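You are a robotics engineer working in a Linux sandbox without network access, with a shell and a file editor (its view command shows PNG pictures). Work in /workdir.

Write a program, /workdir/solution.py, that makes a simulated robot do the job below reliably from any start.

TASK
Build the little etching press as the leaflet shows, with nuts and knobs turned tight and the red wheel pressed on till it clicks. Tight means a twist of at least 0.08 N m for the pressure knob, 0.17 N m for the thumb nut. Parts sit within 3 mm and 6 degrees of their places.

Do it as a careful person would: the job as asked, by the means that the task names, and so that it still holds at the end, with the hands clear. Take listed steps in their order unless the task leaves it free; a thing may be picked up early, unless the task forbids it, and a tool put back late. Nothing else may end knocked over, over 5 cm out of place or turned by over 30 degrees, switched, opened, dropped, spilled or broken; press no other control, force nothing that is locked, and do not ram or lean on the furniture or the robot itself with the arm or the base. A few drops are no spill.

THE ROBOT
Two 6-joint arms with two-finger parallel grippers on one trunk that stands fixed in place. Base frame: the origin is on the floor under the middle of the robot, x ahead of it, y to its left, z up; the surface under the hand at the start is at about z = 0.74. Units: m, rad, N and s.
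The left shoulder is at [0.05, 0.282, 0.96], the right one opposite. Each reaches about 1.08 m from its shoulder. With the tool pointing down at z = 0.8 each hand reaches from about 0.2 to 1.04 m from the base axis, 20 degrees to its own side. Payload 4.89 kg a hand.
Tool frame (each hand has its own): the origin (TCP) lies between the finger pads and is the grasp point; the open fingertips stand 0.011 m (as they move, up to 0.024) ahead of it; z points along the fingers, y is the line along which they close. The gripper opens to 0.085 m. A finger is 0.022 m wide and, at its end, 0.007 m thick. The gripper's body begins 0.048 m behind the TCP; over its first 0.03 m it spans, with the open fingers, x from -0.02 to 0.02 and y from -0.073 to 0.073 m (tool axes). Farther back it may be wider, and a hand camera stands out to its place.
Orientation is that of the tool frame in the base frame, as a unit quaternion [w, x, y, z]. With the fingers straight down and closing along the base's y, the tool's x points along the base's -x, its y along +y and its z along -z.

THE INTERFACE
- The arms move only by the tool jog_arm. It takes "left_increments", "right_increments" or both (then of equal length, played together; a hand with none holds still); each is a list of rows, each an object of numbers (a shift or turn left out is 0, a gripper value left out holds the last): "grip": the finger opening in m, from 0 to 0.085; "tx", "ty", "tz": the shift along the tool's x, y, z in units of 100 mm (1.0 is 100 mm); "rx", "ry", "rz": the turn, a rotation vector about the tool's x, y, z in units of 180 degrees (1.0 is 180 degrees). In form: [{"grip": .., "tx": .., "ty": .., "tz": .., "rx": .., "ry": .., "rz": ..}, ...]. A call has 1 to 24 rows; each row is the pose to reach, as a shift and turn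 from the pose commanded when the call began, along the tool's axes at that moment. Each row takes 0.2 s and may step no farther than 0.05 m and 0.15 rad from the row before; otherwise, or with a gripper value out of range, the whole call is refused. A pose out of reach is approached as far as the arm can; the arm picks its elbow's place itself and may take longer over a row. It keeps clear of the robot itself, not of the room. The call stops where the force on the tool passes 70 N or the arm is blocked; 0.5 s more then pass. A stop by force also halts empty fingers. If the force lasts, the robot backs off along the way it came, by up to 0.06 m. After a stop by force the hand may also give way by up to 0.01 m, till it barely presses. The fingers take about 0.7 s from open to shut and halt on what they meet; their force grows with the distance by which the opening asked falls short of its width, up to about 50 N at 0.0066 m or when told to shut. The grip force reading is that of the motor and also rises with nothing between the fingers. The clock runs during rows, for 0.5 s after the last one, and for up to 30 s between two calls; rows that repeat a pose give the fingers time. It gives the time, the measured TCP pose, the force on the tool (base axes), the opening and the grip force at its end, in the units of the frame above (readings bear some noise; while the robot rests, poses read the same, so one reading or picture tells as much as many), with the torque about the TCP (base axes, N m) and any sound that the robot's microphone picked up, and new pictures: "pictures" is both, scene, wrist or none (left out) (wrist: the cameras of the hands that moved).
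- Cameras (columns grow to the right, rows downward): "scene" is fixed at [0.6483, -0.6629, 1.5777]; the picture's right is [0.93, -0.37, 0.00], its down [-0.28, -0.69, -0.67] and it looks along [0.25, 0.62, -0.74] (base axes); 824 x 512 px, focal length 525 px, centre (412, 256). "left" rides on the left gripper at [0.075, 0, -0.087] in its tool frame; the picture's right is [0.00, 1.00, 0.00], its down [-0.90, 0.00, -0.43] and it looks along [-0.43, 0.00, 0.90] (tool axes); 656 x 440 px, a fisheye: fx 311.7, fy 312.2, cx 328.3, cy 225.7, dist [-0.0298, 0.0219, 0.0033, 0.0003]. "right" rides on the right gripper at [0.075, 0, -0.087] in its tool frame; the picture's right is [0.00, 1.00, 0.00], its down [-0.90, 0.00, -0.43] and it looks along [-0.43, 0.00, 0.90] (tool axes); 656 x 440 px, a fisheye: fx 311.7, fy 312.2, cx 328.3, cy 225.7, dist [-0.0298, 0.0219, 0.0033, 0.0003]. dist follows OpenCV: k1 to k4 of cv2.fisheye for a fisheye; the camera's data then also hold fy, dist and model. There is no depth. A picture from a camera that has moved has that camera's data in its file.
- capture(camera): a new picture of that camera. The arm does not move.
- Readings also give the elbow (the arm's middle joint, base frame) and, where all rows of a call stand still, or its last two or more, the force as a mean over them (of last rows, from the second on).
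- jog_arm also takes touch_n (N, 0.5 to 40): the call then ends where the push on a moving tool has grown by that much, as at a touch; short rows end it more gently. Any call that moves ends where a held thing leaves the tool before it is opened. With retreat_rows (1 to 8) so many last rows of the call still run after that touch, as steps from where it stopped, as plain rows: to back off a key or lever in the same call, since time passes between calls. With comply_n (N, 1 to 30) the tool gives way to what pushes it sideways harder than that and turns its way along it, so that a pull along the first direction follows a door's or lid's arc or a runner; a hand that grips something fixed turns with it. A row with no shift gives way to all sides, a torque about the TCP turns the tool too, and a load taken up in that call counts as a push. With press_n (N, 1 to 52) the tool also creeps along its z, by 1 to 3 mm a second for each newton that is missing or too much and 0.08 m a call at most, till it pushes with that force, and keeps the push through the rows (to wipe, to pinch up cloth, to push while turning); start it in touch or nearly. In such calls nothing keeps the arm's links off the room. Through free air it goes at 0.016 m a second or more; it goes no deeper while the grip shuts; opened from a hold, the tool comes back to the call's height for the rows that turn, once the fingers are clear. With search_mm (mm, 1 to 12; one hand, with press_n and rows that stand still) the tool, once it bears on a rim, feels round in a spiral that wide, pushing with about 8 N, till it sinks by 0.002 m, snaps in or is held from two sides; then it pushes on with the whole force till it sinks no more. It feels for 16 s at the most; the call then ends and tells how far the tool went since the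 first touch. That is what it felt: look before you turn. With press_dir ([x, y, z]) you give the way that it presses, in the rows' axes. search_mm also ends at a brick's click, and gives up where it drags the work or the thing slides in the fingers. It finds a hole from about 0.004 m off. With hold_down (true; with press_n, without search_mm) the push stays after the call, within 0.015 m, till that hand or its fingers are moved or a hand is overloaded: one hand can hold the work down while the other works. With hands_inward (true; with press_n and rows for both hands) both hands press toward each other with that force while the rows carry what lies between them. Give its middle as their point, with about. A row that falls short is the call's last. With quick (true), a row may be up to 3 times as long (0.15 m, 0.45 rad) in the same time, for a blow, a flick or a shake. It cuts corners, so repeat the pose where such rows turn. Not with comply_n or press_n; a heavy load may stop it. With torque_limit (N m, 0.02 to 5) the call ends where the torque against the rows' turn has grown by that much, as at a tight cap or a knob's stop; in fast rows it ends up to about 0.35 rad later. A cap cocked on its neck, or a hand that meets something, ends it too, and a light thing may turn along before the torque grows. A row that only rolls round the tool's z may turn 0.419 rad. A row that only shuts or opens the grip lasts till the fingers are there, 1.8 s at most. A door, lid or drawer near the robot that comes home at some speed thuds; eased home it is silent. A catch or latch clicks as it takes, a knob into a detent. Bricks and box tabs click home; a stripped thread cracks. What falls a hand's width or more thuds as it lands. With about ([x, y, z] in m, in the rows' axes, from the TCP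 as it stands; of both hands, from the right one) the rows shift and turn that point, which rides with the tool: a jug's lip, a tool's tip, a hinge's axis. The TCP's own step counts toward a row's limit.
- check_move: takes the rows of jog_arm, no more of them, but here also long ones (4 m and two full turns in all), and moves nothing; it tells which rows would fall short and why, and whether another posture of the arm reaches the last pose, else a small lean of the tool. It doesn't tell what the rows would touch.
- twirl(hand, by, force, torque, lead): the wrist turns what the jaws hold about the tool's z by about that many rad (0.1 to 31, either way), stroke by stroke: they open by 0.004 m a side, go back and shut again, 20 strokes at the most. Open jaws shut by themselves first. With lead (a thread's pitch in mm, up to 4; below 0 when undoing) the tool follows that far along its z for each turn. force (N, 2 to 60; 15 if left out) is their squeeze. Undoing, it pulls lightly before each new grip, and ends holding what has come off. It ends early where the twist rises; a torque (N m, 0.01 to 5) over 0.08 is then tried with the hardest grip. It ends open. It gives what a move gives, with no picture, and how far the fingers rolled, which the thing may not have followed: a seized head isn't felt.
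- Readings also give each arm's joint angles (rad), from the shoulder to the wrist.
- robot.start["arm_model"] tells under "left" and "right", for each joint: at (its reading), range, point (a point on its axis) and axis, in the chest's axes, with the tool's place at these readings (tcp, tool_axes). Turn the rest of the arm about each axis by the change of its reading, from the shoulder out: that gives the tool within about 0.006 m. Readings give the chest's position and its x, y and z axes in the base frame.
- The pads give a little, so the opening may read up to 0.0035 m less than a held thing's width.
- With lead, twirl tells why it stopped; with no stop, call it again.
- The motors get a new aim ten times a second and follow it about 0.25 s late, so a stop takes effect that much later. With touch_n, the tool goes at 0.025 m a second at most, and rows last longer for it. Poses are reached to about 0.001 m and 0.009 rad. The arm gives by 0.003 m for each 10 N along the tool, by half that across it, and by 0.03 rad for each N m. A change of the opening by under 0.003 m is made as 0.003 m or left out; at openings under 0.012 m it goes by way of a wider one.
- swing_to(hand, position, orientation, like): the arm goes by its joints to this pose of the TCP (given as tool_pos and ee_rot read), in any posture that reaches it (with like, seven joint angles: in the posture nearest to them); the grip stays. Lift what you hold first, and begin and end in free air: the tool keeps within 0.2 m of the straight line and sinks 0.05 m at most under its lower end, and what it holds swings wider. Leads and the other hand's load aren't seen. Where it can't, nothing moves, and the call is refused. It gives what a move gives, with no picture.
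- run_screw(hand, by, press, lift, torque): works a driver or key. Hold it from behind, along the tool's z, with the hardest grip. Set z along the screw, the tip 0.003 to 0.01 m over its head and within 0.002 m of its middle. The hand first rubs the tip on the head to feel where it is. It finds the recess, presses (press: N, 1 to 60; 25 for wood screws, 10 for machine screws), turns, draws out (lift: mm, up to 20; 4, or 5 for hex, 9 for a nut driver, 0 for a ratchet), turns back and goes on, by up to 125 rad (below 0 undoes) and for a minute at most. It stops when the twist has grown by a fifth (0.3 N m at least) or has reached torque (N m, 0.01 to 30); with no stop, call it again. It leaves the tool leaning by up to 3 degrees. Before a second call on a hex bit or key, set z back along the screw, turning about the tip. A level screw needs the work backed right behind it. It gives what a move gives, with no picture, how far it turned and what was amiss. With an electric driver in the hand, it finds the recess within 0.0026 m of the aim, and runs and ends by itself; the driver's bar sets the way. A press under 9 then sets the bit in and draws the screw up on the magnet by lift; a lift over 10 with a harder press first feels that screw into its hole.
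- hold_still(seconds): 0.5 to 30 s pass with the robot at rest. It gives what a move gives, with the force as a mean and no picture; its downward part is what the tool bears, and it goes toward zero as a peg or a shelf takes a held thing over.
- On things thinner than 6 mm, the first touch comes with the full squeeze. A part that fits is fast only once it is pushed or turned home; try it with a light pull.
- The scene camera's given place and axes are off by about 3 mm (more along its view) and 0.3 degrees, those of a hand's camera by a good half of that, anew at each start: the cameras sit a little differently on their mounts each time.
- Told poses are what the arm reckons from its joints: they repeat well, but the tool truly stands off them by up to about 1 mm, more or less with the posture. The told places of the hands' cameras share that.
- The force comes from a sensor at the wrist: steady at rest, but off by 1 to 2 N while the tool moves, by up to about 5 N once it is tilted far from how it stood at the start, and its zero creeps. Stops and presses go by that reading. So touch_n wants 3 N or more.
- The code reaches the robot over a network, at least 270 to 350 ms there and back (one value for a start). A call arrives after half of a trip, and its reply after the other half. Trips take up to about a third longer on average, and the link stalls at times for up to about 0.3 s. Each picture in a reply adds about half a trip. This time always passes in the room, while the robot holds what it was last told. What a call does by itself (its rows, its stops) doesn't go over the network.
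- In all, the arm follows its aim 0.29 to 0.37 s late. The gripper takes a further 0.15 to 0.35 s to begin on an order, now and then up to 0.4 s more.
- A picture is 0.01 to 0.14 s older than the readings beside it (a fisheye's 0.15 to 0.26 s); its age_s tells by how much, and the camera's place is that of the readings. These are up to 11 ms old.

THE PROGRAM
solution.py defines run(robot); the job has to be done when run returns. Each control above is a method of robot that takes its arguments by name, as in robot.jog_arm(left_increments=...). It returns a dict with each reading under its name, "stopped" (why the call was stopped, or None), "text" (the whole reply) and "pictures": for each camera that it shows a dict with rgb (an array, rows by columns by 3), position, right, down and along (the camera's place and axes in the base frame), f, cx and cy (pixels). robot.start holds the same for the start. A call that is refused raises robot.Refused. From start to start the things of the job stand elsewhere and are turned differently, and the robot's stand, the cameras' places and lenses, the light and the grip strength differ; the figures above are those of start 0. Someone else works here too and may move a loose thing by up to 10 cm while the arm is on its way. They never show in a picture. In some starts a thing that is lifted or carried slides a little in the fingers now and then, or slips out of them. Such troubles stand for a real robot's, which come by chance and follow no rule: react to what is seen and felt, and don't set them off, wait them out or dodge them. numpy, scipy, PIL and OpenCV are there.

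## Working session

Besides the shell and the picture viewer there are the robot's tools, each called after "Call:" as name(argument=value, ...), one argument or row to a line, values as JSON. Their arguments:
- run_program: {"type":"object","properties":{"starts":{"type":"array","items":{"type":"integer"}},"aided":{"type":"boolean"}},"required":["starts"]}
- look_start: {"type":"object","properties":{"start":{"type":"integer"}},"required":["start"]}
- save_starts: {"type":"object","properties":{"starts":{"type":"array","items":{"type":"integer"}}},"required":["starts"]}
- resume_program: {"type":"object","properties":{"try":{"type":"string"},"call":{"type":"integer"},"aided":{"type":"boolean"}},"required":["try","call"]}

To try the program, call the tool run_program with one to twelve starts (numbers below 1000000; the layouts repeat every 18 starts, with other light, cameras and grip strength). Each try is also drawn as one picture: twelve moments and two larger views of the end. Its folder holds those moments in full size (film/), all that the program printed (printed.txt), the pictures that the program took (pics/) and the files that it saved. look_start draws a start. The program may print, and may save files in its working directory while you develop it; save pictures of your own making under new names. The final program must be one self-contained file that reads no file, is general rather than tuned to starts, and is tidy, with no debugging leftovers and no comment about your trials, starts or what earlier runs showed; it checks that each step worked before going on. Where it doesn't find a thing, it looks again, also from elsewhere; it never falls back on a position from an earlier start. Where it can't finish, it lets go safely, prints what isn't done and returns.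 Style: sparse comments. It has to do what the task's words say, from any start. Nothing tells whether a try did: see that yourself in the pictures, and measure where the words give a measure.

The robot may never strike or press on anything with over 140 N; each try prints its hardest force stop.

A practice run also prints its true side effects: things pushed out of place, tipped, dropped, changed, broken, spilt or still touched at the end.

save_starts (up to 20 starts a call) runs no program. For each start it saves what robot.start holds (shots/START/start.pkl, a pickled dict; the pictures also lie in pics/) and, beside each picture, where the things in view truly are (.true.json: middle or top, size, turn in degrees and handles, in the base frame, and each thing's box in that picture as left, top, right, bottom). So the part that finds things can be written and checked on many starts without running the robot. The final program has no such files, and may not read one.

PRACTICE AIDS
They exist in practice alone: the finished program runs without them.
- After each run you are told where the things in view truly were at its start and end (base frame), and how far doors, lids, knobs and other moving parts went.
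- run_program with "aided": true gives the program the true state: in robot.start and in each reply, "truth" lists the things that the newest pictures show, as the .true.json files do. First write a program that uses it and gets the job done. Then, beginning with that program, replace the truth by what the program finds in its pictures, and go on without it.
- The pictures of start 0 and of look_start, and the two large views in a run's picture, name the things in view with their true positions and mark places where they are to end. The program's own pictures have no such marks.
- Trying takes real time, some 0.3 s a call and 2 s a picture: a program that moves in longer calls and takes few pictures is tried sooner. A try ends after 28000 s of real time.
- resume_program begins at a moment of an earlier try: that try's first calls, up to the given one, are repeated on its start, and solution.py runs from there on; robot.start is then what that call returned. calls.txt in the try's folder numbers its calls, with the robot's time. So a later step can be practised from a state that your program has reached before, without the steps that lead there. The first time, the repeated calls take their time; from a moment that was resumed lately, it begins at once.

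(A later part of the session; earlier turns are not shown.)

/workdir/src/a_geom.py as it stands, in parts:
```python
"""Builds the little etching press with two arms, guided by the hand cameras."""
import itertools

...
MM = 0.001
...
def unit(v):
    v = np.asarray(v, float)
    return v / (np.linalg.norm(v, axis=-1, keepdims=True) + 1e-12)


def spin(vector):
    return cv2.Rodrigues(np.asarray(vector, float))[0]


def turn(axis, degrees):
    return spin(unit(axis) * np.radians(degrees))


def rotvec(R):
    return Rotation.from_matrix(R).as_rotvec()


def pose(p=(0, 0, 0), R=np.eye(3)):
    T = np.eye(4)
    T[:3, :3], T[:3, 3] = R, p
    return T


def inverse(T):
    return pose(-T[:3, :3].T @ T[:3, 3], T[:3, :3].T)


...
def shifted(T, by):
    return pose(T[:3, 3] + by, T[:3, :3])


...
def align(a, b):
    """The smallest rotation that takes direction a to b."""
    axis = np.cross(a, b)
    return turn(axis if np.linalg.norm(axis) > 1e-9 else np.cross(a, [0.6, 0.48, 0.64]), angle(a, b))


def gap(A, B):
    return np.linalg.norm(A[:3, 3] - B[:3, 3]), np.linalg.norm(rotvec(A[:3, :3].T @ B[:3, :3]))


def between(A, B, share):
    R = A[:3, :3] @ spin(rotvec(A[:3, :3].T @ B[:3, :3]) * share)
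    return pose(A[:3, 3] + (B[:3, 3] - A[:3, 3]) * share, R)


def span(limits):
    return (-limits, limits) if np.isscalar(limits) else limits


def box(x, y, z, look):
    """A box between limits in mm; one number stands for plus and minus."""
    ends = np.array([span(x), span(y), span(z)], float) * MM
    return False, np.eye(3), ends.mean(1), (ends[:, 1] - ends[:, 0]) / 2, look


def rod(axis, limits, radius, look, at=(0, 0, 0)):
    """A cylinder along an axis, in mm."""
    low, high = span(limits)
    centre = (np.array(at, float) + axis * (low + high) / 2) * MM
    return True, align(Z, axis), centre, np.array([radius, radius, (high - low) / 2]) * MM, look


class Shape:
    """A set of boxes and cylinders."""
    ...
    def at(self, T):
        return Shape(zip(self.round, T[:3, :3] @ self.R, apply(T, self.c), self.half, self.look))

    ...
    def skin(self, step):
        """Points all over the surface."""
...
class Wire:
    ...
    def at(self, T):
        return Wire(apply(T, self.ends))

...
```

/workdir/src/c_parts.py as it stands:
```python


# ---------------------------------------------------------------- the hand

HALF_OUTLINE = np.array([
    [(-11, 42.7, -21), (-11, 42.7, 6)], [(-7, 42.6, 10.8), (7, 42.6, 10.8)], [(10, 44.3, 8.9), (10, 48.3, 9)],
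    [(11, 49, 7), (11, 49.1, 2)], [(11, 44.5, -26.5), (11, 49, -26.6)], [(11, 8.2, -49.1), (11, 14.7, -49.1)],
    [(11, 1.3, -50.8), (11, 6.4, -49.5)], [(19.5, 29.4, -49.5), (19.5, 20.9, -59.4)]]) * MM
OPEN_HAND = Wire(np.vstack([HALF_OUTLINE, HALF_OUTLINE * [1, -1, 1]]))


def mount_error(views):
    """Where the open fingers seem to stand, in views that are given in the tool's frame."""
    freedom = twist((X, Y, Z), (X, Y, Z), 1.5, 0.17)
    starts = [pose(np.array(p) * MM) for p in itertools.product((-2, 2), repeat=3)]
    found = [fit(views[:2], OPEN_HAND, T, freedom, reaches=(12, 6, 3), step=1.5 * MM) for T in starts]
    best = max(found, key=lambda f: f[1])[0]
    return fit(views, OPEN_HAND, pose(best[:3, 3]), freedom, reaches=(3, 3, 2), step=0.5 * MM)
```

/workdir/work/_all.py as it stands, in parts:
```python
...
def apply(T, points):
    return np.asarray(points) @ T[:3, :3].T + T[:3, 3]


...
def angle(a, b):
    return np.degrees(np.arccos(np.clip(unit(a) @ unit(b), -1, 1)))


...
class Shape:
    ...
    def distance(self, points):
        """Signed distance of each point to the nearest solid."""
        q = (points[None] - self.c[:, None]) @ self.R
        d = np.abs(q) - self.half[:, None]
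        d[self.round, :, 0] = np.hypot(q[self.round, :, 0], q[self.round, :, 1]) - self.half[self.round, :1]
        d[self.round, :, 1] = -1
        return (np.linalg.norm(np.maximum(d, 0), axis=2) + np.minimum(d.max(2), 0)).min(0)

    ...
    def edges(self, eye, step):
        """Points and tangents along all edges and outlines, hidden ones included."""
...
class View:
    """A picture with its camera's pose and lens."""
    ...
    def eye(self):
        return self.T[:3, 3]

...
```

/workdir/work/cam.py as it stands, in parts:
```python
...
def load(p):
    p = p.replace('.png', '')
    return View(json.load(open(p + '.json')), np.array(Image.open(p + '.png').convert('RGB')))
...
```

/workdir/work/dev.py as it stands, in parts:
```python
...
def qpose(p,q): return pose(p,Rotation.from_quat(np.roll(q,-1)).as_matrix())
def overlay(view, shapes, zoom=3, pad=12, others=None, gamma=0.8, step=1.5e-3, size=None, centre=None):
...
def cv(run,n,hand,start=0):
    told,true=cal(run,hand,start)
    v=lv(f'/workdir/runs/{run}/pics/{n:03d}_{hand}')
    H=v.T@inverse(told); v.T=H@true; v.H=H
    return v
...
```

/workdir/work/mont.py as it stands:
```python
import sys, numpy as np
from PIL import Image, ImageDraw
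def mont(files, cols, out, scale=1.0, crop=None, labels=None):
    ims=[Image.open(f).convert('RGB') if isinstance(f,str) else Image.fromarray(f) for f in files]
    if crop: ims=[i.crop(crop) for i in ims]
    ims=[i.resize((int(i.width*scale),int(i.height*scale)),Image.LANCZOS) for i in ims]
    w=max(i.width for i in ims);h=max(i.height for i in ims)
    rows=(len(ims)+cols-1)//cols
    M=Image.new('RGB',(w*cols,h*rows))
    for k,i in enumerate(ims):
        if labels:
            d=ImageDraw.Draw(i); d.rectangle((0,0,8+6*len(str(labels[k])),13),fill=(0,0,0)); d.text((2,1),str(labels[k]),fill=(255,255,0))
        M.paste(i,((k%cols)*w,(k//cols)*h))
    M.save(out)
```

View /workdir/work/m.png

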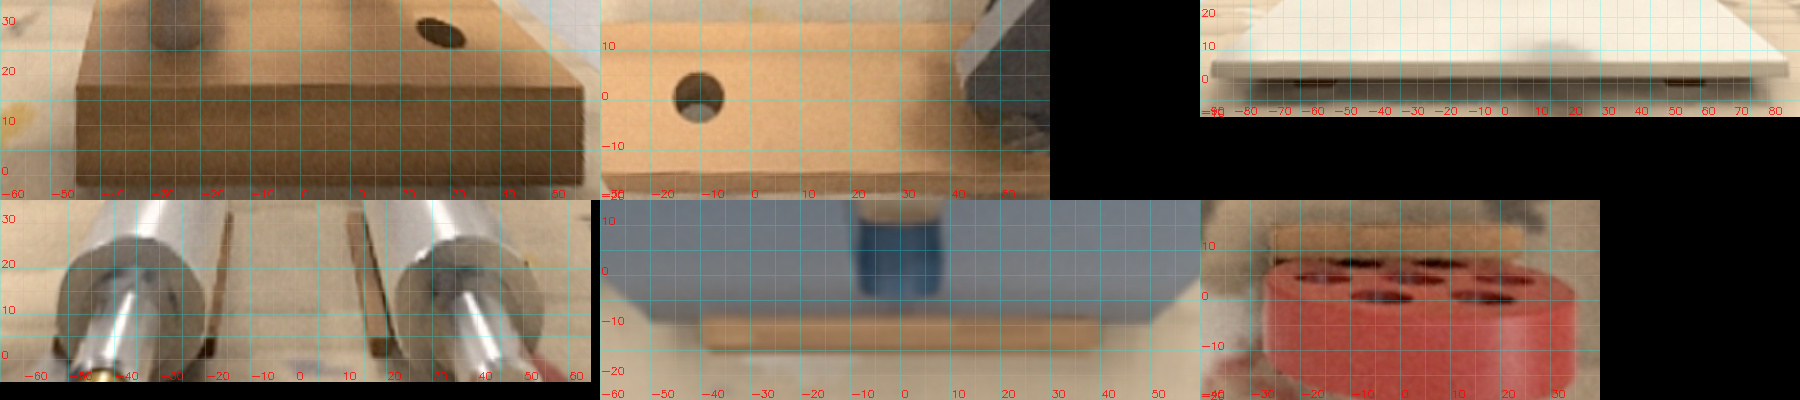

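```bash
cd /workdir; cat >> src/c_parts.py <<'E'


def tip_of(width):
    """How far the fingertips stand ahead of the TCP at this opening."""
    return (np.sqrt(57.5 ** 2 - (width / MM / 2 - 5.7) ** 2) - 33) * MM


def link(a, b, half_x, thickness):
    a, b = np.r_[0, a] * MM, np.r_[0, b] * MM
    half = np.array([half_x * MM, thickness / 2 * MM, np.linalg.norm(b - a) / 2])
    return False, align(Z, unit(b - a)), (a + b) / 2, half, "hand"


@functools.lru_cache(maxsize=None)
def hand_model(width_mm):
    """The hand at this opening, with points on the fingertips and on the rest."""
    h, t = width_mm / 2, tip_of(width_mm * MM) / MM
    tips, rest = [], [box(20, 42, (-90, -48), "hand"), rod(Z, (-245, -92), 39, "hand"),
                      box((-55, -30), 20, (-120, -80), "hand"), box((64, 100), 16, (-113, -80), "hand"),
                      box((36, 72), 9, (-122, -97), "hand")]
    for s in (-1, 1):
        elbow = (s * (63 + h * 0.12), -62 - h * 0.5)
        tips += [box(11, sorted((s * h, s * (h + 7.5))), (t - 37.5, t), "hand"),
                 box(11, sorted((s * h, s * (h + 13))), (t - 38, t - 6), "hand")]
        rest += [link((s * (h + 4), t - 45), (s * (h + 31), t - 47), 13.5, 14),
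                 link((s * (h + 27), t - 45), elbow, 13.5, 12), link(elbow, (s * 35, -80), 10, 16),
                 link((s * (h + 9), t - 50), (s * 13, -77), 19.5, 12)]
    return Shape(tips + rest), Shape(tips).skin(5.5 * MM), Shape(rest).skin(16 * MM)


def hand_at(width):
    return hand_model(int(round(width / MM)))


# ---------------------------------------------------------------- the kit
# All in the axes of the finished press: x along the rollers, away from the wheel; y along the bed; z up.

PAIRS = list(itertools.product((-1, 1), repeat=2))
STUD_TOP = 146 * MM
BOARD_TOP, TABLE_TOP = -10 * MM, -19 * MM

BASE = Shape([box(57, 100, (-10, 0), "blue")]
             + [box(29.3, sorted((k * 78, k * 92)), (0, 50), "blue") for k in (-1, 1)]
             + [box(sorted((j * 29.3, j * 35.7)), sorted((k * 78, k * 92)), (0, 55.5), "blue") for j, k in PAIRS]
             + [rod(Z, (0, 146), 2.8, "steel", (j * 45, k * 40, 0)) for j, k in PAIRS])
HOLDER = Shape([box((-170, -140), (-370, -270), (-10, 10), "rack")]
               + [rod(Z, (9.5, 10.1), 4.8, "dark", (-155, y, 0)) for y in (-350, -290)])
BOARD = Shape([box((-205, 145), 400, (-19, -10), "wood")])
RACKS = Shape([box((45, 95), (y - 18, y + 18), (-10, -5), "rack") for y in (-171, -241)]
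              + [box((105 + k * 10.7 - 3, 105 + k * 10.7 + 3), (y - 40, y + 40), (-10, 0), "rack")
                 for y in (200, 335) for k in (-1, 1)]
              + [box((81 + k * 11 - 3, 81 + k * 11 + 3), (-355, -307), (-10, 2), "rack") for k in (-1, 1)]
              + [box((x - 20, x + 20), (270 + k * y - 6, 270 + k * y + 6), (-10, -2), "rack")
                 for x, y in ((-152, 50), (-67, 50), (22, 70)) for k in (-1, 1)])
TABLE = Shape([box((-265, 500), 900, (-50, -19), "table")])
KEEP_OUT = Shape([(False, turn(Y, 25), np.array([0.262, -0.25, 0.105]), np.array([0.05, 0.3, 0.2]), "air"),
                  box(250, (450, 900), (-19, 60), "air")])
FIXTURE = TABLE + BOARD + HOLDER + RACKS + BASE


def patch(x, y, z):
    """Points, in mm, where the finger pads may bear."""
    axes = [np.linspace(*span(s), int(np.ptp(span(s)) / 1.5) + 1) for s in (x, y, z)]
    return np.stack(np.meshgrid(*axes), -1).reshape(-1, 3)


class Hold:
    """A way to close the fingers on a part: along which axis, how wide, and around which points."""

    def __init__(self, axis, width, anchors, bearing, depths, asides=(0,), cost=0.0):
        self.axis, self.width, self.cost = axis, width * MM, cost
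        self.anchors, self.bearing = np.array(anchors, float) * MM, bearing * MM
        self.offsets = [(d * MM, u * MM) for d in depths for u in asides]


class Kind:
    def __init__(self, name, solids, middle, holds, axis=None, flips=True):
        self.name, self.shape, self.holds, self.axis = name, Shape(solids), holds, axis
        self.middle = np.array(middle, float) * MM
        self.skin = self.shape.skin(4 * MM)
        spins = [turn(axis, a) for a in range(0, 360, 15)] if axis is not None else [np.eye(3)]
        self.alike = np.array([pose(R=F @ S) for F in ([np.eye(3), turn(Z, 180)] if flips else [np.eye(3)])
                               for S in spins])


def slab(name, length, width, height, look):
    ends = (length / 2 - 18, length / 2 - 10)
    anchors = [(0, s * y, height) for y in ends for s in (-1, 1)]
    hold = Hold(X, width, anchors, patch(0, length / 2, (0, height)), (height - 3, height - 1.5, height + 3), (-8, 0, 8))
    return Kind(name, [box(width / 2, length / 2, (0, height), look)], (0, 0, height / 2), [hold])


ROLLER = [rod(X, 33, 16, "steel"), rod(X, 37, 9, "steel"), rod(X, 54, 6.5, "steel")]
ROLLER_HOLD = Hold(Y, 32, [(x, 0, 0) for x in (-8, 0, 8)], patch(33, 0, 1.5), (5, 8))
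FRAME_LEGS = np.vstack([patch(0, (-52, -8), (60, 119)), patch(0, (8, 52), (60, 119))])
CORNERS = (-6, 0, 6)

FRAME = Kind("side frame",
             [box(7, 7.4, (0, 26), "blue")] + [box(7, sorted((k * 7.4, k * 52)), (0, 119), "blue") for k in (-1, 1)]
             + [rod(Z, (118.5, 119.1), 3.3, "dark", (0, k * 40, 0)) for k in (-1, 1)],
             (0, 0, 57), [Hold(X, 14, [(0, y, 119) for y in (-22, -10, 0, 10, 22)], FRAME_LEGS, (22, 30))])
DRIVE_ROLLER = Kind("drive roller", ROLLER + [rod(X, (-72, -54), 4.8, "brass")], (0, 0, 0), [ROLLER_HOLD], X, False)
TOP_ROLLER = Kind("top roller", ROLLER, (0, 0, 0), [ROLLER_HOLD], X)
BED = slab("press bed", 210, 56, 8, "brown")
GREY_FELT = slab("grey felt", 160, 52, 5, "grey")
CREAM_FELT = slab("cream felt", 160, 52, 5, "cream")
BLOCK = Kind("bearing block",
             [box(7.8, 6.8, (0, 22), "brass"), rod(Z, (21.5, 22.1), 4, "slate")]
             + [box(sorted((k * 7.8, k * 10.5)), 13, (4, 22), "brass") for k in (-1, 1)], (0, 0, 12),
             [Hold(X, 21, [(0, 0, 13)], patch(0, 13, (4, 22)), (-3, -1, 1, 4, 7), CORNERS),
              Hold(Y, 26, [(0, 0, 13)], np.vstack([patch((k * 9, k * 9), 0, (4, 22)) for k in (-1, 1)]),
                   (1, 4, 7), (0,), 1.0)])
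BAR = Kind("bridge bar",
           [box(9, 52, (0, 12), "steel"), rod(Z, (11.5, 12.05), 8, "brass"), rod(Z, (11.5, 12.1), 4, "dark")]
           + [rod(Z, (11.5, 12.1), 3.7, "dark", (0, k * 40, 0)) for k in (-1, 1)], (0, 0, 6),
           [Hold(X, 18, [(0, y, 6) for y in (-20, 0, 20)], patch(0, 52, (0, 12)), (-1, 1.5, 4), CORNERS)])
NUT = Kind("thumb nut", [rod(Z, (0, 13), 12.4, "brass"), rod(Z, (12.5, 13.1), 2.9, "dark")], (0, 0, 6.5),
           [Hold(X, 24.6, [(0, 0, 6.5)], patch(0, 1.5, (0, 13)), (0, 2, 3.5, 4.7, 7), CORNERS)], Z, False)
KNOB = Kind("pressure knob",
            [rod(Z, (32, 46), 13.3, "black"), rod(Z, (18, 32), 6, "steel"), rod(Z, (0, 18), 3.7, "steel")], (0, 0, 30),
            [Hold(X, 26.6, [(0, 0, 39)], patch(0, 1.5, (32, 46)), (2, 4, 6, 9), CORNERS)], Z, False)
WHEEL = Kind("red wheel", [rod(X, 7, 26.7, "red"), rod(X, (-8.5, 0), 9, "brass")], (0, 0, 0),
             [Hold(Y, 53.4, [(0, 0, 0)], patch(7, 0, 1.5), (5, 8, 11), CORNERS)], X, False)
E
sed -i 's/^import itertools$/import functools\nimport itertools/' src/a_geom.py
cat > src/d_arm.py <<'E'


# ---------------------------------------------------------------- the arms

class Trouble(Exception):
    """A step did not work out."""


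UPPER_ARM, FOREARM, SIDEWAYS, WRIST, HAND_LENGTH = 0.425, 0.392, 0.134, 0.1, 0.242
JOINTS = [0, 1, 3, 4, 5, 6]
WIDE_OPEN = 0.085


def dot(a, b):
    return (a * b).sum(-1)


class Arm:
    def __init__(self, robot, name):
        self.robot, self.name, self.side = robot, name, 1 if name == "right" else -1
        model = robot.start["arm_model"][name]
        self.root = np.array(model["point"][0]) + robot.start["chest position"]
        self.limits = np.array(model["range"])[JOINTS] + [0.1, -0.1]
        self.limits[2, 0], self.limits[4] = 0.3, (0.5, np.pi - 0.5)
        self.read(robot.start)
        self.told_mount = self.mount = inverse(self.T) @ View(robot.start["pictures"][name]).T
        self.opening, self.part = WIDE_OPEN, None

    def read(self, reply):
        self.reply = reply
        value = lambda key: np.array(reply[f"{self.name}_{key}"], float)
        self.T = pose(value("tool_pos"), Rotation.from_quat(np.roll(value("ee_rot"), -1)).as_matrix())
        self.force, self.torque = value("wrist_force"), value("wrist_torque")
        self.width, self.q = float(value("width")), value("joint angles")[JOINTS]
        return reply

    def joints_for(self, T):
        """Joint angles with the elbow up for one or many poses; NaN where out of reach."""
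        x, z = T[..., :3, 0], T[..., :3, 2]
        w = T[..., :3, 3] - HAND_LENGTH * z - self.root
        with np.errstate(invalid="ignore"):
            heading = np.arctan2(w[..., 1], w[..., 0]) - self.side * np.arcsin(SIDEWAYS / np.hypot(w[..., 0], w[..., 1]))
            u = np.stack([np.cos(heading), np.sin(heading), 0 * heading], -1)
            v = np.cross(Z, u)
            n = unit(np.cross(z, v))
            out, up = dot(w - WRIST * n, u), (w - WRIST * n)[..., 2]
            elbow = np.arccos((out ** 2 + up ** 2 - UPPER_ARM ** 2 - FOREARM ** 2) / (2 * UPPER_ARM * FOREARM))
            lift = np.arctan2(out, up) - np.arctan2(FOREARM * np.sin(elbow), UPPER_ARM + FOREARM * np.cos(elbow))
            q = np.stack([self.side * heading, lift, elbow, lift + elbow + np.arctan2(n[..., 2], dot(n, u)),
                          np.arccos(self.side * dot(z, v)),
                          self.side * np.arctan2(dot(np.cross(x, n), z), -dot(x, n))], -1)
            q[~((q > self.limits[:, 0]) & (q < self.limits[:, 1])).all(-1)] = np.nan
        return q

    def links_at(self, q):
        """The tool's pose at these joint angles, and points along the forearm and wrist."""
        u = turn(Z, np.degrees(self.side * q[0])) @ X
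        v, fore, dip = np.cross(Z, u), q[1] + q[2], q[1] + q[2] - q[3]
        elbow = self.root + UPPER_ARM * (np.sin(q[1]) * u + np.cos(q[1]) * Z)
        end = elbow + FOREARM * (np.sin(fore) * u + np.cos(fore) * Z)
        n = np.cos(dip) * u - np.sin(dip) * Z
        z = self.side * v * np.cos(q[4]) + np.cross(v, n) * np.sin(q[4])
        x = spin(z * self.side * q[5]) @ -n
        bend = end + self.side * SIDEWAYS * v
        T = pose(bend + WRIST * n + HAND_LENGTH * z, np.array([x, np.cross(z, x), z]).T)
        return T, np.array([(elbow + end) / 2, end, (end + bend) / 2, bend, bend + WRIST * n])

    def reaches(self, T):
        return not np.isnan(self.joints_for(T)[0])

    def drawn_in(self, T):
        """The nearest pose toward the shoulder that the arm reaches."""
        inward = unit((self.root - T[:3, 3]) * [1, 1, 0])
        return next((P for P in (shifted(T, inward * d) for d in np.arange(0, 0.2, 0.005)) if self.reaches(P)), None)

    def row(self, T):
        step = inverse(self.T) @ T
        values = np.r_[step[:3, 3] * 10, rotvec(step[:3, :3]) / np.pi]
        return dict(zip(("tx", "ty", "tz", "rx", "ry", "rz"), map(float, values)))

    def send(self, rows, **options):
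        return self.read(self.robot.jog_arm(**{f"{self.name}_increments": rows}, **options))

    def follow(self, path, opening=None, **options):
        """Plays poses as rows. Gives the reason if the robot stopped early."""
        picture = options.pop("pictures", None)
        if opening is not None:
            self.opening = float(np.clip(opening, 0, WIDE_OPEN))
        while path:
            rows, path = [self.row(T) for T in path[:24]], path[24:]
            if opening is not None:
                rows[0]["grip"] = self.opening
            last = {"pictures": picture} if picture and not path else {}
            if self.send(rows, **options, **last)["stopped"]:
                return self.reply["stopped"]
        return None

    def line(self, T, step=0.04, start=None):
        start = self.T if start is None else start
        far, wide = gap(start, T)
        count = int(max(far / step, wide / 0.13)) + 1
        return [between(start, T, (k + 1) / count) for k in range(count)]

    def move(self, T, step=0.04, **options):
        return self.follow(self.line(T, step), **options)

    def grip(self, opening, **options):
        return self.follow([self.T], opening, **options)

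    def view(self):
        """The newest picture of this hand's camera, taken now if the last reply has none."""
        picture = self.reply.get("pictures", {}).get(self.name)
        view = View(picture or self.read(self.robot.capture(camera=self.name))["pictures"][self.name])
        view.tool = view.T @ inverse(self.told_mount)
        view.T = view.tool @ self.mount
        view.hand = hand_at(self.width)[0].at(view.tool)
        return view
E
cd work; python3 - <<'E'
from dev import *
class Rb: pass
for i in (0,4):
    rb=Rb(); rb.start=pickle.load(open(f'/workdir/shots/{i}/start.pkl','rb'))
    for n in ('left','right'):
        a=Arm(rb,n); print(a.q,a.joints_for(a.T),gap(a.links_at(a.q)[0],a.T))
rb.start=pickle.load(open(f'/workdir/shots/0/start.pkl','rb'))
a=Arm(rb,'left'); T=qpose([0.5502, 0.0792, 1.0816],[0.381, 0.595, 0.597, -0.38]); print(a.links_at(np.array([-0.026, 0.108, 1.981, 2.039, 0.436, -1.625]))[0]-T); a.limits[4,0]=0.1; print(a.joints_for(T))
a=Arm(rb,'right'); T=qpose([0.85, -0.2001, 1.0495],[0.172, 0.001, 0.985, -0.002]); print(a.joints_for(T),[0.12, 0.623, 1.105, 2.072, 1.614, 0.115])
print([len(x) for x in hand_at(0.03)[1:]])
ims=[]
for n,w,yaw in ((4,85,90),(14,26,90),(22,0,0)):
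    v=cv('005_start0',n,'left'); H=pose([0.55,-0.12,1.0],turn(Z,yaw)@np.diag([-1,1,-1.]))
    ims.append(overlay(v,[hand_at(w*MM)[0].at(H)],size=(500,560),gamma=0.6,step=3e-3))
mont(ims,3,'m.png')
E
```

```text
[0.07 0.19 1.68 1.87 1.57 0.07] [0.07 0.19 1.68 1.87 1.57 0.07] (np.float64(0.000201483168232983), np.float64(0.00020367320510333284))
[0.09 0.21 1.55 1.76 1.57 0.09] [0.09 0.21 1.55 1.76 1.57 0.09] (np.float64(0.0004358077490001058), np.float64(0.00020367320510442417))
[0.05 0.09 1.7  1.79 1.57 0.05] [0.05 0.1  1.7  1.79 1.57 0.05] (np.float64(0.0013113378910475937), np.float64(0.003616630730153125))
[-0.89 -0.28  2.16  1.88  1.57 -0.89] [-0.89 -0.28  2.16  1.88  1.57 -0.89] (np.float64(0.0007862371160505191), np.float64(0.002010343940884247))
[[-0. -0. -0.  0.]
 [ 0. -0.  0. -0.]
 [ 0. -0. -0. -0.]
 [ 0.  0.  0.  0.]]
[-0.03  0.11  1.98  2.04  0.43 -1.63]
[0.12 0.62 1.11 2.07 1.62 0.12] [0.12, 0.623, 1.105, 2.072, 1.614, 0.115]
[424, 678]
cal left [0.78 0.05 3.24] 0.8049490731229506
```

View /workdir/work/m.png

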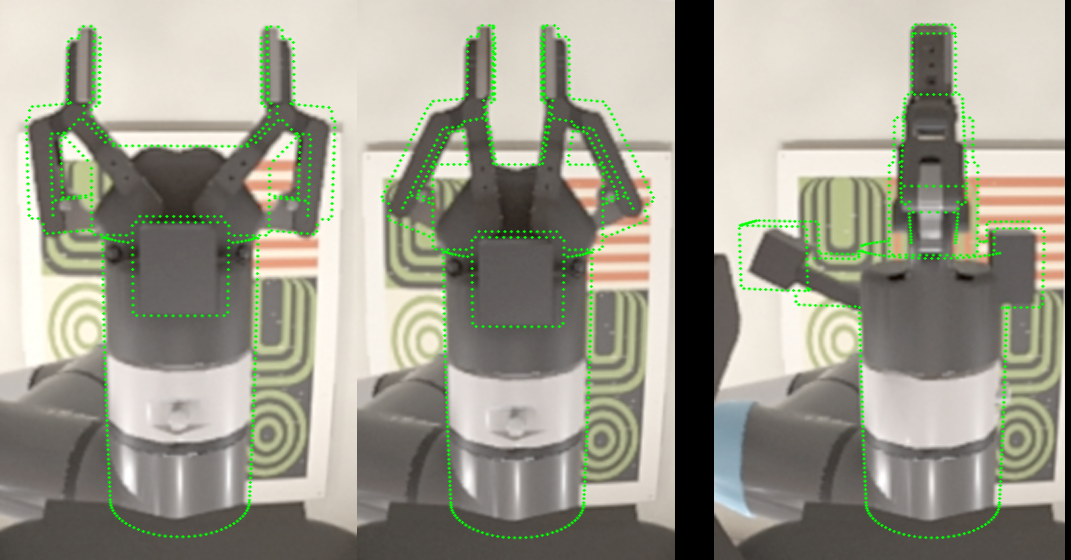

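```bash
cd /workdir; cat > src/e_plan.py <<'E'


# ---------------------------------------------------------------- planning

DOWN = np.diag([-1.0, 1.0, -1.0])
LEANS = sorted({s * a for a in (0, 8, 15, 22, 30, 38, 45, 52, 60, 75, 90, 105, 120, 135, 150, 165, 180)
                for s in (-1, 1)} - {-180})
HOVER = 0.04


class Part:
    def __init__(self, kind, T):
        self.kind, self.T, self.built, self.grip = kind, T, False, None

    @property
    def middle(self):
        return apply(self.T, self.kind.middle)

    @property
    def shape(self):
        return self.kind.shape.at(self.T)


class Room:
    """Everything that a hand has to keep clear of."""

    def __init__(self, shape):
        self.shape = shape
        small = Shape(s for s in shape.solids if s[4] not in ("air", "table", "wood") and s[3].min() > 0.6 * MM)
        self.points = small.edges(np.array([0.0, 0.0, 1.0]), 6 * MM)[0]

    def clearance(self, T, opening, load=None):
        """Free space around the hand at this pose, and around the points that it carries."""
        hand, tips, rest = hand_at(opening)
        centre = apply(T, [0, 0, -0.05])
        close = self.points[np.linalg.norm(self.points - centre, axis=1) < 0.16]
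        free = min(0.05, self.shape.near(T[:3, 3], 0.11).distance(apply(T, tips)).min(),
                   self.shape.near(centre, 0.17).distance(apply(T, rest)).min() - 1.5 * MM)
        if len(close):
            free = min(free, hand.distance(apply(inverse(T), close)).min())
        if load is not None:
            free = min(free, self.shape.near(T[:3, 3], 0.25).distance(apply(T, load)).min())
        return free

    def along(self, path, opening, load, needs):
        """Whether each pose of a path has the free space it needs."""
        spare, last = -1.0, path[0]
        for T, need in zip(path, needs):
            far, wide = gap(last, T)
            spare, last = spare - far - 0.17 * wide, T
            if spare < need:
                spare = self.clearance(T, opening, load)
                if spare < need:
                    return False
        return True


def joint_path(arm, start, goal, step):
    qa, qb = arm.joints_for(start), arm.joints_for(goal)
    qa = arm.q if np.isnan(qa[0]) else qa
    coarse = [arm.links_at(qa + (qb - qa) * s)[0] for s in np.linspace(0, 1, 9)]
    size = np.array([gap(a, b) for a, b in zip(coarse, coarse[1:])]).max(0) * 8
    count = int(max(size[0] / step, size[1] / (step * 3.2))) + 1
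    return [arm.links_at(qa + (qb - qa) * k / count)[0] for k in range(1, count)] + [goal]


def route(arm, room, goal, opening, step):
    """Poses that lead clear of everything to the goal: up, across and down."""
    load = None if arm.part is None else apply(inverse(arm.part.grip), arm.part.kind.shape.skin(9 * MM))
    ends = [(T[:3, 3], room.clearance(T, opening, load) - MM) for T in (arm.T, goal)]

    def free(path):
        needs = [min(0.012, *(c + 0.2 * np.linalg.norm(T[:3, 3] - p) for p, c in ends)) for T in path]
        return room.along(path, opening, load, needs)

    @functools.lru_cache(maxsize=None)
    def above(end, rise):
        foot = (arm.T, goal)[end]
        top = arm.drawn_in(shifted(foot, Z * rise)) if rise else foot
        return top if top is not None and (not rise or free(arm.line(top, 0.01, foot))) else None

    for rises in sorted(itertools.product((0, 0.03, 0.07, 0.12, 0.17, 0.23, 0.29), repeat=2), key=sum):
        first, last = above(0, rises[0]), above(1, rises[1])
        if first is not None and last is not None and free(joint_path(arm, first, last, 0.012)):
            up = arm.line(first, step) + [first] if rises[0] else []
            down = [last] + arm.line(goal, step, last) if rises[1] else []
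            return up + joint_path(arm, first, last, step) + down
    raise Trouble("no free way for the arm")


@functools.lru_cache(maxsize=None)
def grips_of(kind):
    """Poses of the hand in the part's frame, their widths, and how poorly they hold."""
    found = []
    for hold in kind.holds:
        tip = tip_of(hold.width)
        rest = hand_at(hold.width)[2]
        for anchor, lean, (depth, aside) in itertools.product(hold.anchors, LEANS, hold.offsets):
            z = turn(hold.axis, lean) @ -Z
            x = np.cross(hold.axis, z)
            G = pose(anchor - z * (tip - depth) - x * aside, np.array([x, hold.axis, z]).T)
            on = apply(inverse(G), hold.bearing)[:, ::2]
            on = on[(np.abs(on[:, 0]) < 11 * MM) & (on[:, 1] < tip) & (on[:, 1] > tip - 37 * MM)]
            if len(on) < 6:
                continue
            spread = np.linalg.norm(on.std(0)) / MM
            lever = np.linalg.norm(on.mean(0) - apply(inverse(G), kind.middle)[::2]) / MM
            off_pad = np.abs(on[:, 0].mean()) / MM
            cost = hold.cost + (5 + lever / 8) / spread + off_pad / 12 + 8 / len(on)
            if spread > 1.5 and kind.shape.distance(apply(G, rest)).min() > 3 * MM:
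                found += [(G, hold.width, cost), (G @ pose(R=turn(Z, 180)), hold.width, cost)]
    return tuple(np.array(a) for a in zip(*found))


def strain(arm, hands, *ways):
    """How awkward these poses of the hand are, there and shifted along each way; infinite if out of reach."""
    lean = np.degrees(np.arccos(np.clip(-hands[..., 2, 2], -1, 1)))
    cost = np.where(lean < 77, (lean / 45) ** 2 + 6 * hands[..., 2, 1] ** 2, np.inf)
    for way in (0 * Z,) + ways:
        moved = hands.copy()
        moved[..., :3, 3] += way
        q = arm.joints_for(moved)
        cost = cost + 4 * np.maximum(0.6 - q[..., 2], 0) + 0.04 * q[..., 5] ** 2 + np.maximum(np.abs(q[..., 5]) - 2.5, 0)
    return np.where(np.isnan(cost), np.inf, cost)


class Stop:
    """Where a part is taken or left: its possible poses there, and the straight way in from free space."""

    def __init__(self, poses, way, spare):
        self.poses, self.way, self.spare = np.array(poses), way, spare

    def costs(self, arm, room, grips, widths):
        hands = self.poses[None] @ grips[:, None]
        cost = strain(arm, hands, self.way)
        ok = np.nonzero(np.isfinite(cost))
        if len(ok[0]):
            w = widths[ok[0]][:, None]
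            corners = np.array([(x * 11 * MM, y, 1) for x, y in PAIRS]) * np.stack(
                [np.ones_like(w), w / 2 + 5 * MM, tip_of(w)], -1)
            points = corners @ hands[ok][:, :3, :3].swapaxes(1, 2) + hands[ok][:, None, :3, 3]
            near = room.shape.near(points.mean((0, 1)), np.ptp(points, axis=(0, 1)).max())
            free = np.concatenate([near.distance(p) for p in np.array_split(points.reshape(-1, 3), len(w) // 900 + 1)])
            cost[ok] += np.where(free.reshape(-1, 4).min(1) > 1.0 * MM, 0, np.inf)
        return hands, cost

    def opening(self, room, hand, width):
        """The widest opening with which the hand gets in and out here, or None."""
        path = [shifted(hand, self.way * s) for s in np.linspace(0, 1, int(np.linalg.norm(self.way) / 0.008) + 2)]
        needs = [1.0 * MM] * len(path)
        if room.along(path, width, None, needs):
            return next((width + s for s in self.spare if room.along(path, width + s, None, needs)), None)
        return None


class Plan:
    def __init__(self, cost, arm, grip, width, ends):
        self.cost, self.arm, self.grip, self.width = cost, arm, grip, width
        self.poses, self.openings = [e[0] for e in ends], [e[1] for e in ends]


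def plan_grip(arms, room, kind, stops, bias=None, patience=250):
    """The best arm and grip that suit all the stops, or None."""
    grips, widths, base = grips_of(kind)
    base = base if bias is None else base + bias(grips)
    tables = [[stop.costs(arm, room, grips, widths) for stop in stops] for arm in arms]
    totals = np.array([base + sum(cost.min(1) for _, cost in table) for table in tables])
    checked = {}
    for _ in range(patience):
        a, g = np.unravel_index(totals.argmin(), totals.shape)
        if not np.isfinite(totals[a, g]):
            break
        ends = []
        for s, (stop, (hands, cost)) in enumerate(zip(stops, tables[a])):
            k = cost[g].argmin()
            key = (s, np.round(hands[g, k], 5).tobytes())
            if key not in checked:
                checked[key] = stop.opening(room, hands[g, k], widths[g])
            if checked[key] is None:
                cost[g, k] = np.inf
                totals[a, g] = base[g] + sum(c[g].min() for _, c in tables[a])
                break
            ends.append((stop.poses[k], checked[key]))
        else:
            return Plan(totals[a, g], arms[a], grips[g], widths[g], ends)
    return None
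E
cat > work/t_plan.py <<'E'
from dev import *
class Rb: pass
NAMES={'drive roller':DRIVE_ROLLER,'top roller':TOP_ROLLER,'press bed':BED,'grey press felt':GREY_FELT,'cream press felt':CREAM_FELT,'side frame':FRAME,'bearing block':BLOCK,'bridge bar':BAR,'thumb nut':NUT,'pressure knob':KNOB}
def parts_of(i):
    seen={}
    for c in ['scene','left','right']:
        for t in json.load(open(f'/workdir/shots/{i}/pics/000_{c}.true.json'))['things']: seen[(t['name'],tuple(t['centre']))]=t
    out=[]
    for t in seen.values():
        k=NAMES[t['name']]; c=np.array(t['centre']); R=turn(Z,t['yaw']+90)
        if k is DRIVE_ROLLER: T=pose(c+[0.009,0,0]); off=c[1]+0.111
        elif k is TOP_ROLLER: T=pose(c)
        else:
            if t['tilt']: R=turn(Z,t['yaw'])@turn(Y,t['tilt'])
            h=k.skin[:,2].max(); T=pose(c-R@Z*h/2,R)
        out.append(Part(k,T))
    out.append(Part(WHEEL,pose([0.926,-0.271+off,0.7757])))
    return pose([0.845,0.06+off,0.759]),out
STEPS=[(FRAME,(45,0,0),155),(FRAME,(-45,0,0),155),(DRIVE_ROLLER,(0,0,34),100),(BED,(0,0,50),75),(GREY_FELT,(0,0,58),67),(CREAM_FELT,(0,0,63),62),(TOP_ROLLER,(0,0,84),50),
 (BLOCK,(45,0,90.5),35),(BLOCK,(-45,0,90.5),35),(BAR,(45,0,119),33),(BAR,(-45,0,119),33)]+[(NUT,(j*45,k*40,140),12) for j,k in PAIRS]+[(KNOB,(45,0,127),10),(WHEEL,(-61,0,34),0)]
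if __name__=='__main__':
  for i in map(int,sys.argv[1:]):
    rb=Rb(); rb.start=pickle.load(open(f'/workdir/shots/{i}/start.pkl','rb')); arms=[Arm(rb,n) for n in ('left','right')]
    P,parts=parts_of(i); line=[]
    for kind,at,rise in STEPS:
        part=[p for p in parts if p.kind is kind and not p.built][0]
        shape=(FIXTURE+KEEP_OUT).at(P)
        for p in parts:
            if p is not part: shape=shape+p.shape
        room=Room(shape); goal=P@pose(np.array(at)*MM); t=time.time()
        plan=plan_grip(arms,room,kind,[Stop(part.T@kind.alike,Z*HOVER,(0.016,0.008)),Stop(goal@kind.alike,Z*rise*MM if rise else -X*0.03,(0.007,0.004))])
        if plan is None: line.append(f'{kind.name}: NONE ({time.time()-t:.1f}s)')
        else: line.append(f'{kind.name}: {plan.arm.name[0]} c{plan.cost:.1f} lean {angle((plan.poses[0]@plan.grip)[:3,2],-Z):.0f}/{angle((plan.poses[1]@plan.grip)[:3,2],-Z):.0f} ({time.time()-t:.1f}s)')
        part.T=goal; part.built=True
    print(i,P[1,3].round(2),'; '.join(line))
E
cd work; time python3 t_plan.py 0 1 3 10
```

```text
0 0.06 side frame: l c4.8 lean 30/30 (0.2s); side frame: l c3.2 lean 15/15 (0.0s); drive roller: r c1.9 lean 8/8 (1.0s); press bed: NONE (4.4s); grey felt: NONE (5.2s); cream felt: NONE (4.2s); top roller: r c1.2 lean 15/15 (0.3s); bearing block: l c1.6 lean 22/22 (0.4s); bearing block: l c1.2 lean 0/0 (0.4s); bridge bar: l c2.4 lean 22/22 (0.8s); bridge bar: r c1.3 lean 8/8 (0.1s); thumb nut: l c2.9 lean 15/15 (0.5s); thumb nut: l c1.9 lean 0/0 (0.4s); thumb nut: l c2.5 lean 15/15 (0.3s); thumb nut: r c3.6 lean 30/30 (0.3s); pressure knob: l c1.8 lean 15/15 (0.5s); red wheel: r c2.3 lean 15/15 (0.7s)
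1 -0.04 side frame: l c5.5 lean 45/45 (0.2s); side frame: l c4.0 lean 30/30 (0.1s); drive roller: r c1.0 lean 8/8 (0.2s); press bed: NONE (3.8s); grey felt: l c3.3 lean 8/8 (2.8s); cream felt: NONE (3.5s); top roller: r c1.0 lean 8/8 (0.2s); bearing block: r c1.8 lean 22/22 (0.2s); bearing block: r c1.2 lean 0/0 (0.2s); bridge bar: r c2.6 lean 22/22 (0.1s); bridge bar: r c1.0 lean 0/0 (0.1s); thumb nut: r c1.9 lean 0/0 (0.5s); thumb nut: r c1.9 lean 0/0 (0.3s); thumb nut: r c1.8 lean 8/8 (0.3s); thumb nut: r c2.0 lean 15/15 (0.3s); pressure knob: r c3.3 lean 29/45 (0.2s); red wheel: r c2.3 lean 15/15 (0.5s)
3 0.11 side frame: l c3.9 lean 30/30 (0.1s); side frame: l c2.9 lean 8/8 (0.1s); drive roller: NONE (2.4s); press bed: NONE (3.7s); grey felt: NONE (4.0s); cream felt: NONE (3.1s); top roller: r c1.7 lean 22/22 (0.4s); bearing block: l c1.5 lean 15/15 (0.2s); bearing block: NONE (0.0s); bridge bar: l c1.7 lean 15/15 (0.2s); bridge bar: r c1.7 lean 15/15 (0.1s); thumb nut: l c1.9 lean 0/0 (0.5s); thumb nut: l c1.9 lean 0/0 (0.5s); thumb nut: l c2.3 lean 8/8 (0.4s); thumb nut: l c2.3 lean 8/8 (0.4s); pressure knob: l c2.9 lean 29/38 (0.3s); red wheel: r c2.3 lean 15/15 (0.4s)
10 0.01 side frame: l c5.1 lean 38/38 (0.2s); side frame: l c3.6 lean 22/22 (0.1s); drive roller: r c1.0 lean 8/8 (0.2s); press bed: NONE (4.7s); grey felt: l c3.3 lean 8/8 (4.9s); cream felt: NONE (4.0s); top roller: r c1.0 lean 8/8 (0.2s); bearing block: r c2.4 lean 30/30 (0.2s); bearing block: l c1.6 lean 15/15 (1.2s); bridge bar: r c3.1 lean 30/30 (0.3s); bridge bar: l c1.2 lean 0/0 (0.1s); thumb nut: r c1.9 lean 0/0 (0.7s); thumb nut: l c1.9 lean 0/0 (0.4s); thumb nut: r c3.5 lean 11/22 (0.4s); thumb nut: r c3.2 lean 22/22 (0.3s); pressure knob: r c3.0 lean 29/45 (0.3s); red wheel: r c2.3 lean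 15/15 (0.6s)
real	1m10.927s
user	1m9.503s
sys	0m1.168s
```

```bash
cd /workdir; ls -la . src work runs; wc -l src/*
```

```text
.:
total 44
drwxr-xr-x  8 agent agent 4096 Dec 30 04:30 .
drwxr-xr-x 22 root  root  4096 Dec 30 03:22 ..
drwxr-xr-x  2 agent agent 4096 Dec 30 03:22 pics
drwxr-xr-x  6 agent agent 4096 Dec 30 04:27 runs
drwxr-xr-x 20 agent agent 4096 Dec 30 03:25 shots
-rw-r--r--  1 agent agent 4753 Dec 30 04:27 solution.py
drwxr-xr-x  2 agent agent 4096 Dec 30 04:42 src
drwxr-xr-x  3 agent agent 4096 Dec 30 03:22 start0
drwxr-xr-x  2 agent agent 4096 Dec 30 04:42 work

runs:
total 24
drwxr-xr-x 6 agent agent 4096 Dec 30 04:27 .
drwxr-xr-x 8 agent agent 4096 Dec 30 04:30 ..
drwxr-xr-x 4 agent agent 4096 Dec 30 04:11 002_start0
drwxr-xr-x 4 agent agent 4096 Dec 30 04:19 003_start0
drwxr-xr-x 4 agent agent 4096 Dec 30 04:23 004_start0
drwxr-xr-x 4 agent agent 4096 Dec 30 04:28 005_start0

src:
total 52
drwxr-xr-x 2 agent agent 4096 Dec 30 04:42 .
drwxr-xr-x 8 agent agent 4096 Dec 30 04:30 ..
-rw-r--r-- 1 agent agent 7925 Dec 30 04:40 a_geom.py
-rw-r--r-- 1 agent agent 6202 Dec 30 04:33 b_view.py
-rw-r--r-- 1 agent agent 8076 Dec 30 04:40 c_parts.py
-rw-r--r-- 1 agent agent 5544 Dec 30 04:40 d_arm.py
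-rw-r--r-- 1 agent agent 8577 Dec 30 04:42 e_plan.py

work:
total 9756
drwxr-xr-x 2 agent agent    4096 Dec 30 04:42 .
drwxr-xr-x 8 agent agent    4096 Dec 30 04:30 ..
-rw-r--r-- 1 agent agent   36324 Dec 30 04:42 _all.py
-rw-r--r-- 1 agent agent    3095 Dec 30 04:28 cam.py
-rw-r--r-- 1 agent agent    3219 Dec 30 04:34 dev.py
-rw-r--r-- 1 agent agent    1524 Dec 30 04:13 kin.py
-rw-r--r-- 1 agent agent    2577 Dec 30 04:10 lib0.py
-rw-r--r-- 1 agent agent  571380 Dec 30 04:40 m.png
-rw-r--r-- 1 agent agent 4096930 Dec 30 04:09 m0.png
-rw-r--r-- 1 agent agent 4060548 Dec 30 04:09 m1.png
-rw-r--r-- 1 agent agent 1172289 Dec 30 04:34 m2.png
-rw-r--r-- 1 agent agent     734 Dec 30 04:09 mont.py
-rw-r--r-- 1 agent agent    2495 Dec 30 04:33 t_cal.py
-rw-r--r-- 1 agent agent    2654 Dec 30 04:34 t_dims.py
-rw-r--r-- 1 agent agent    2312 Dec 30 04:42 t_plan.py
  204 src/a_geom.py
  124 src/b_view.py
  141 src/c_parts.py
  117 src/d_arm.py
  186 src/e_plan.py
  772 total
```

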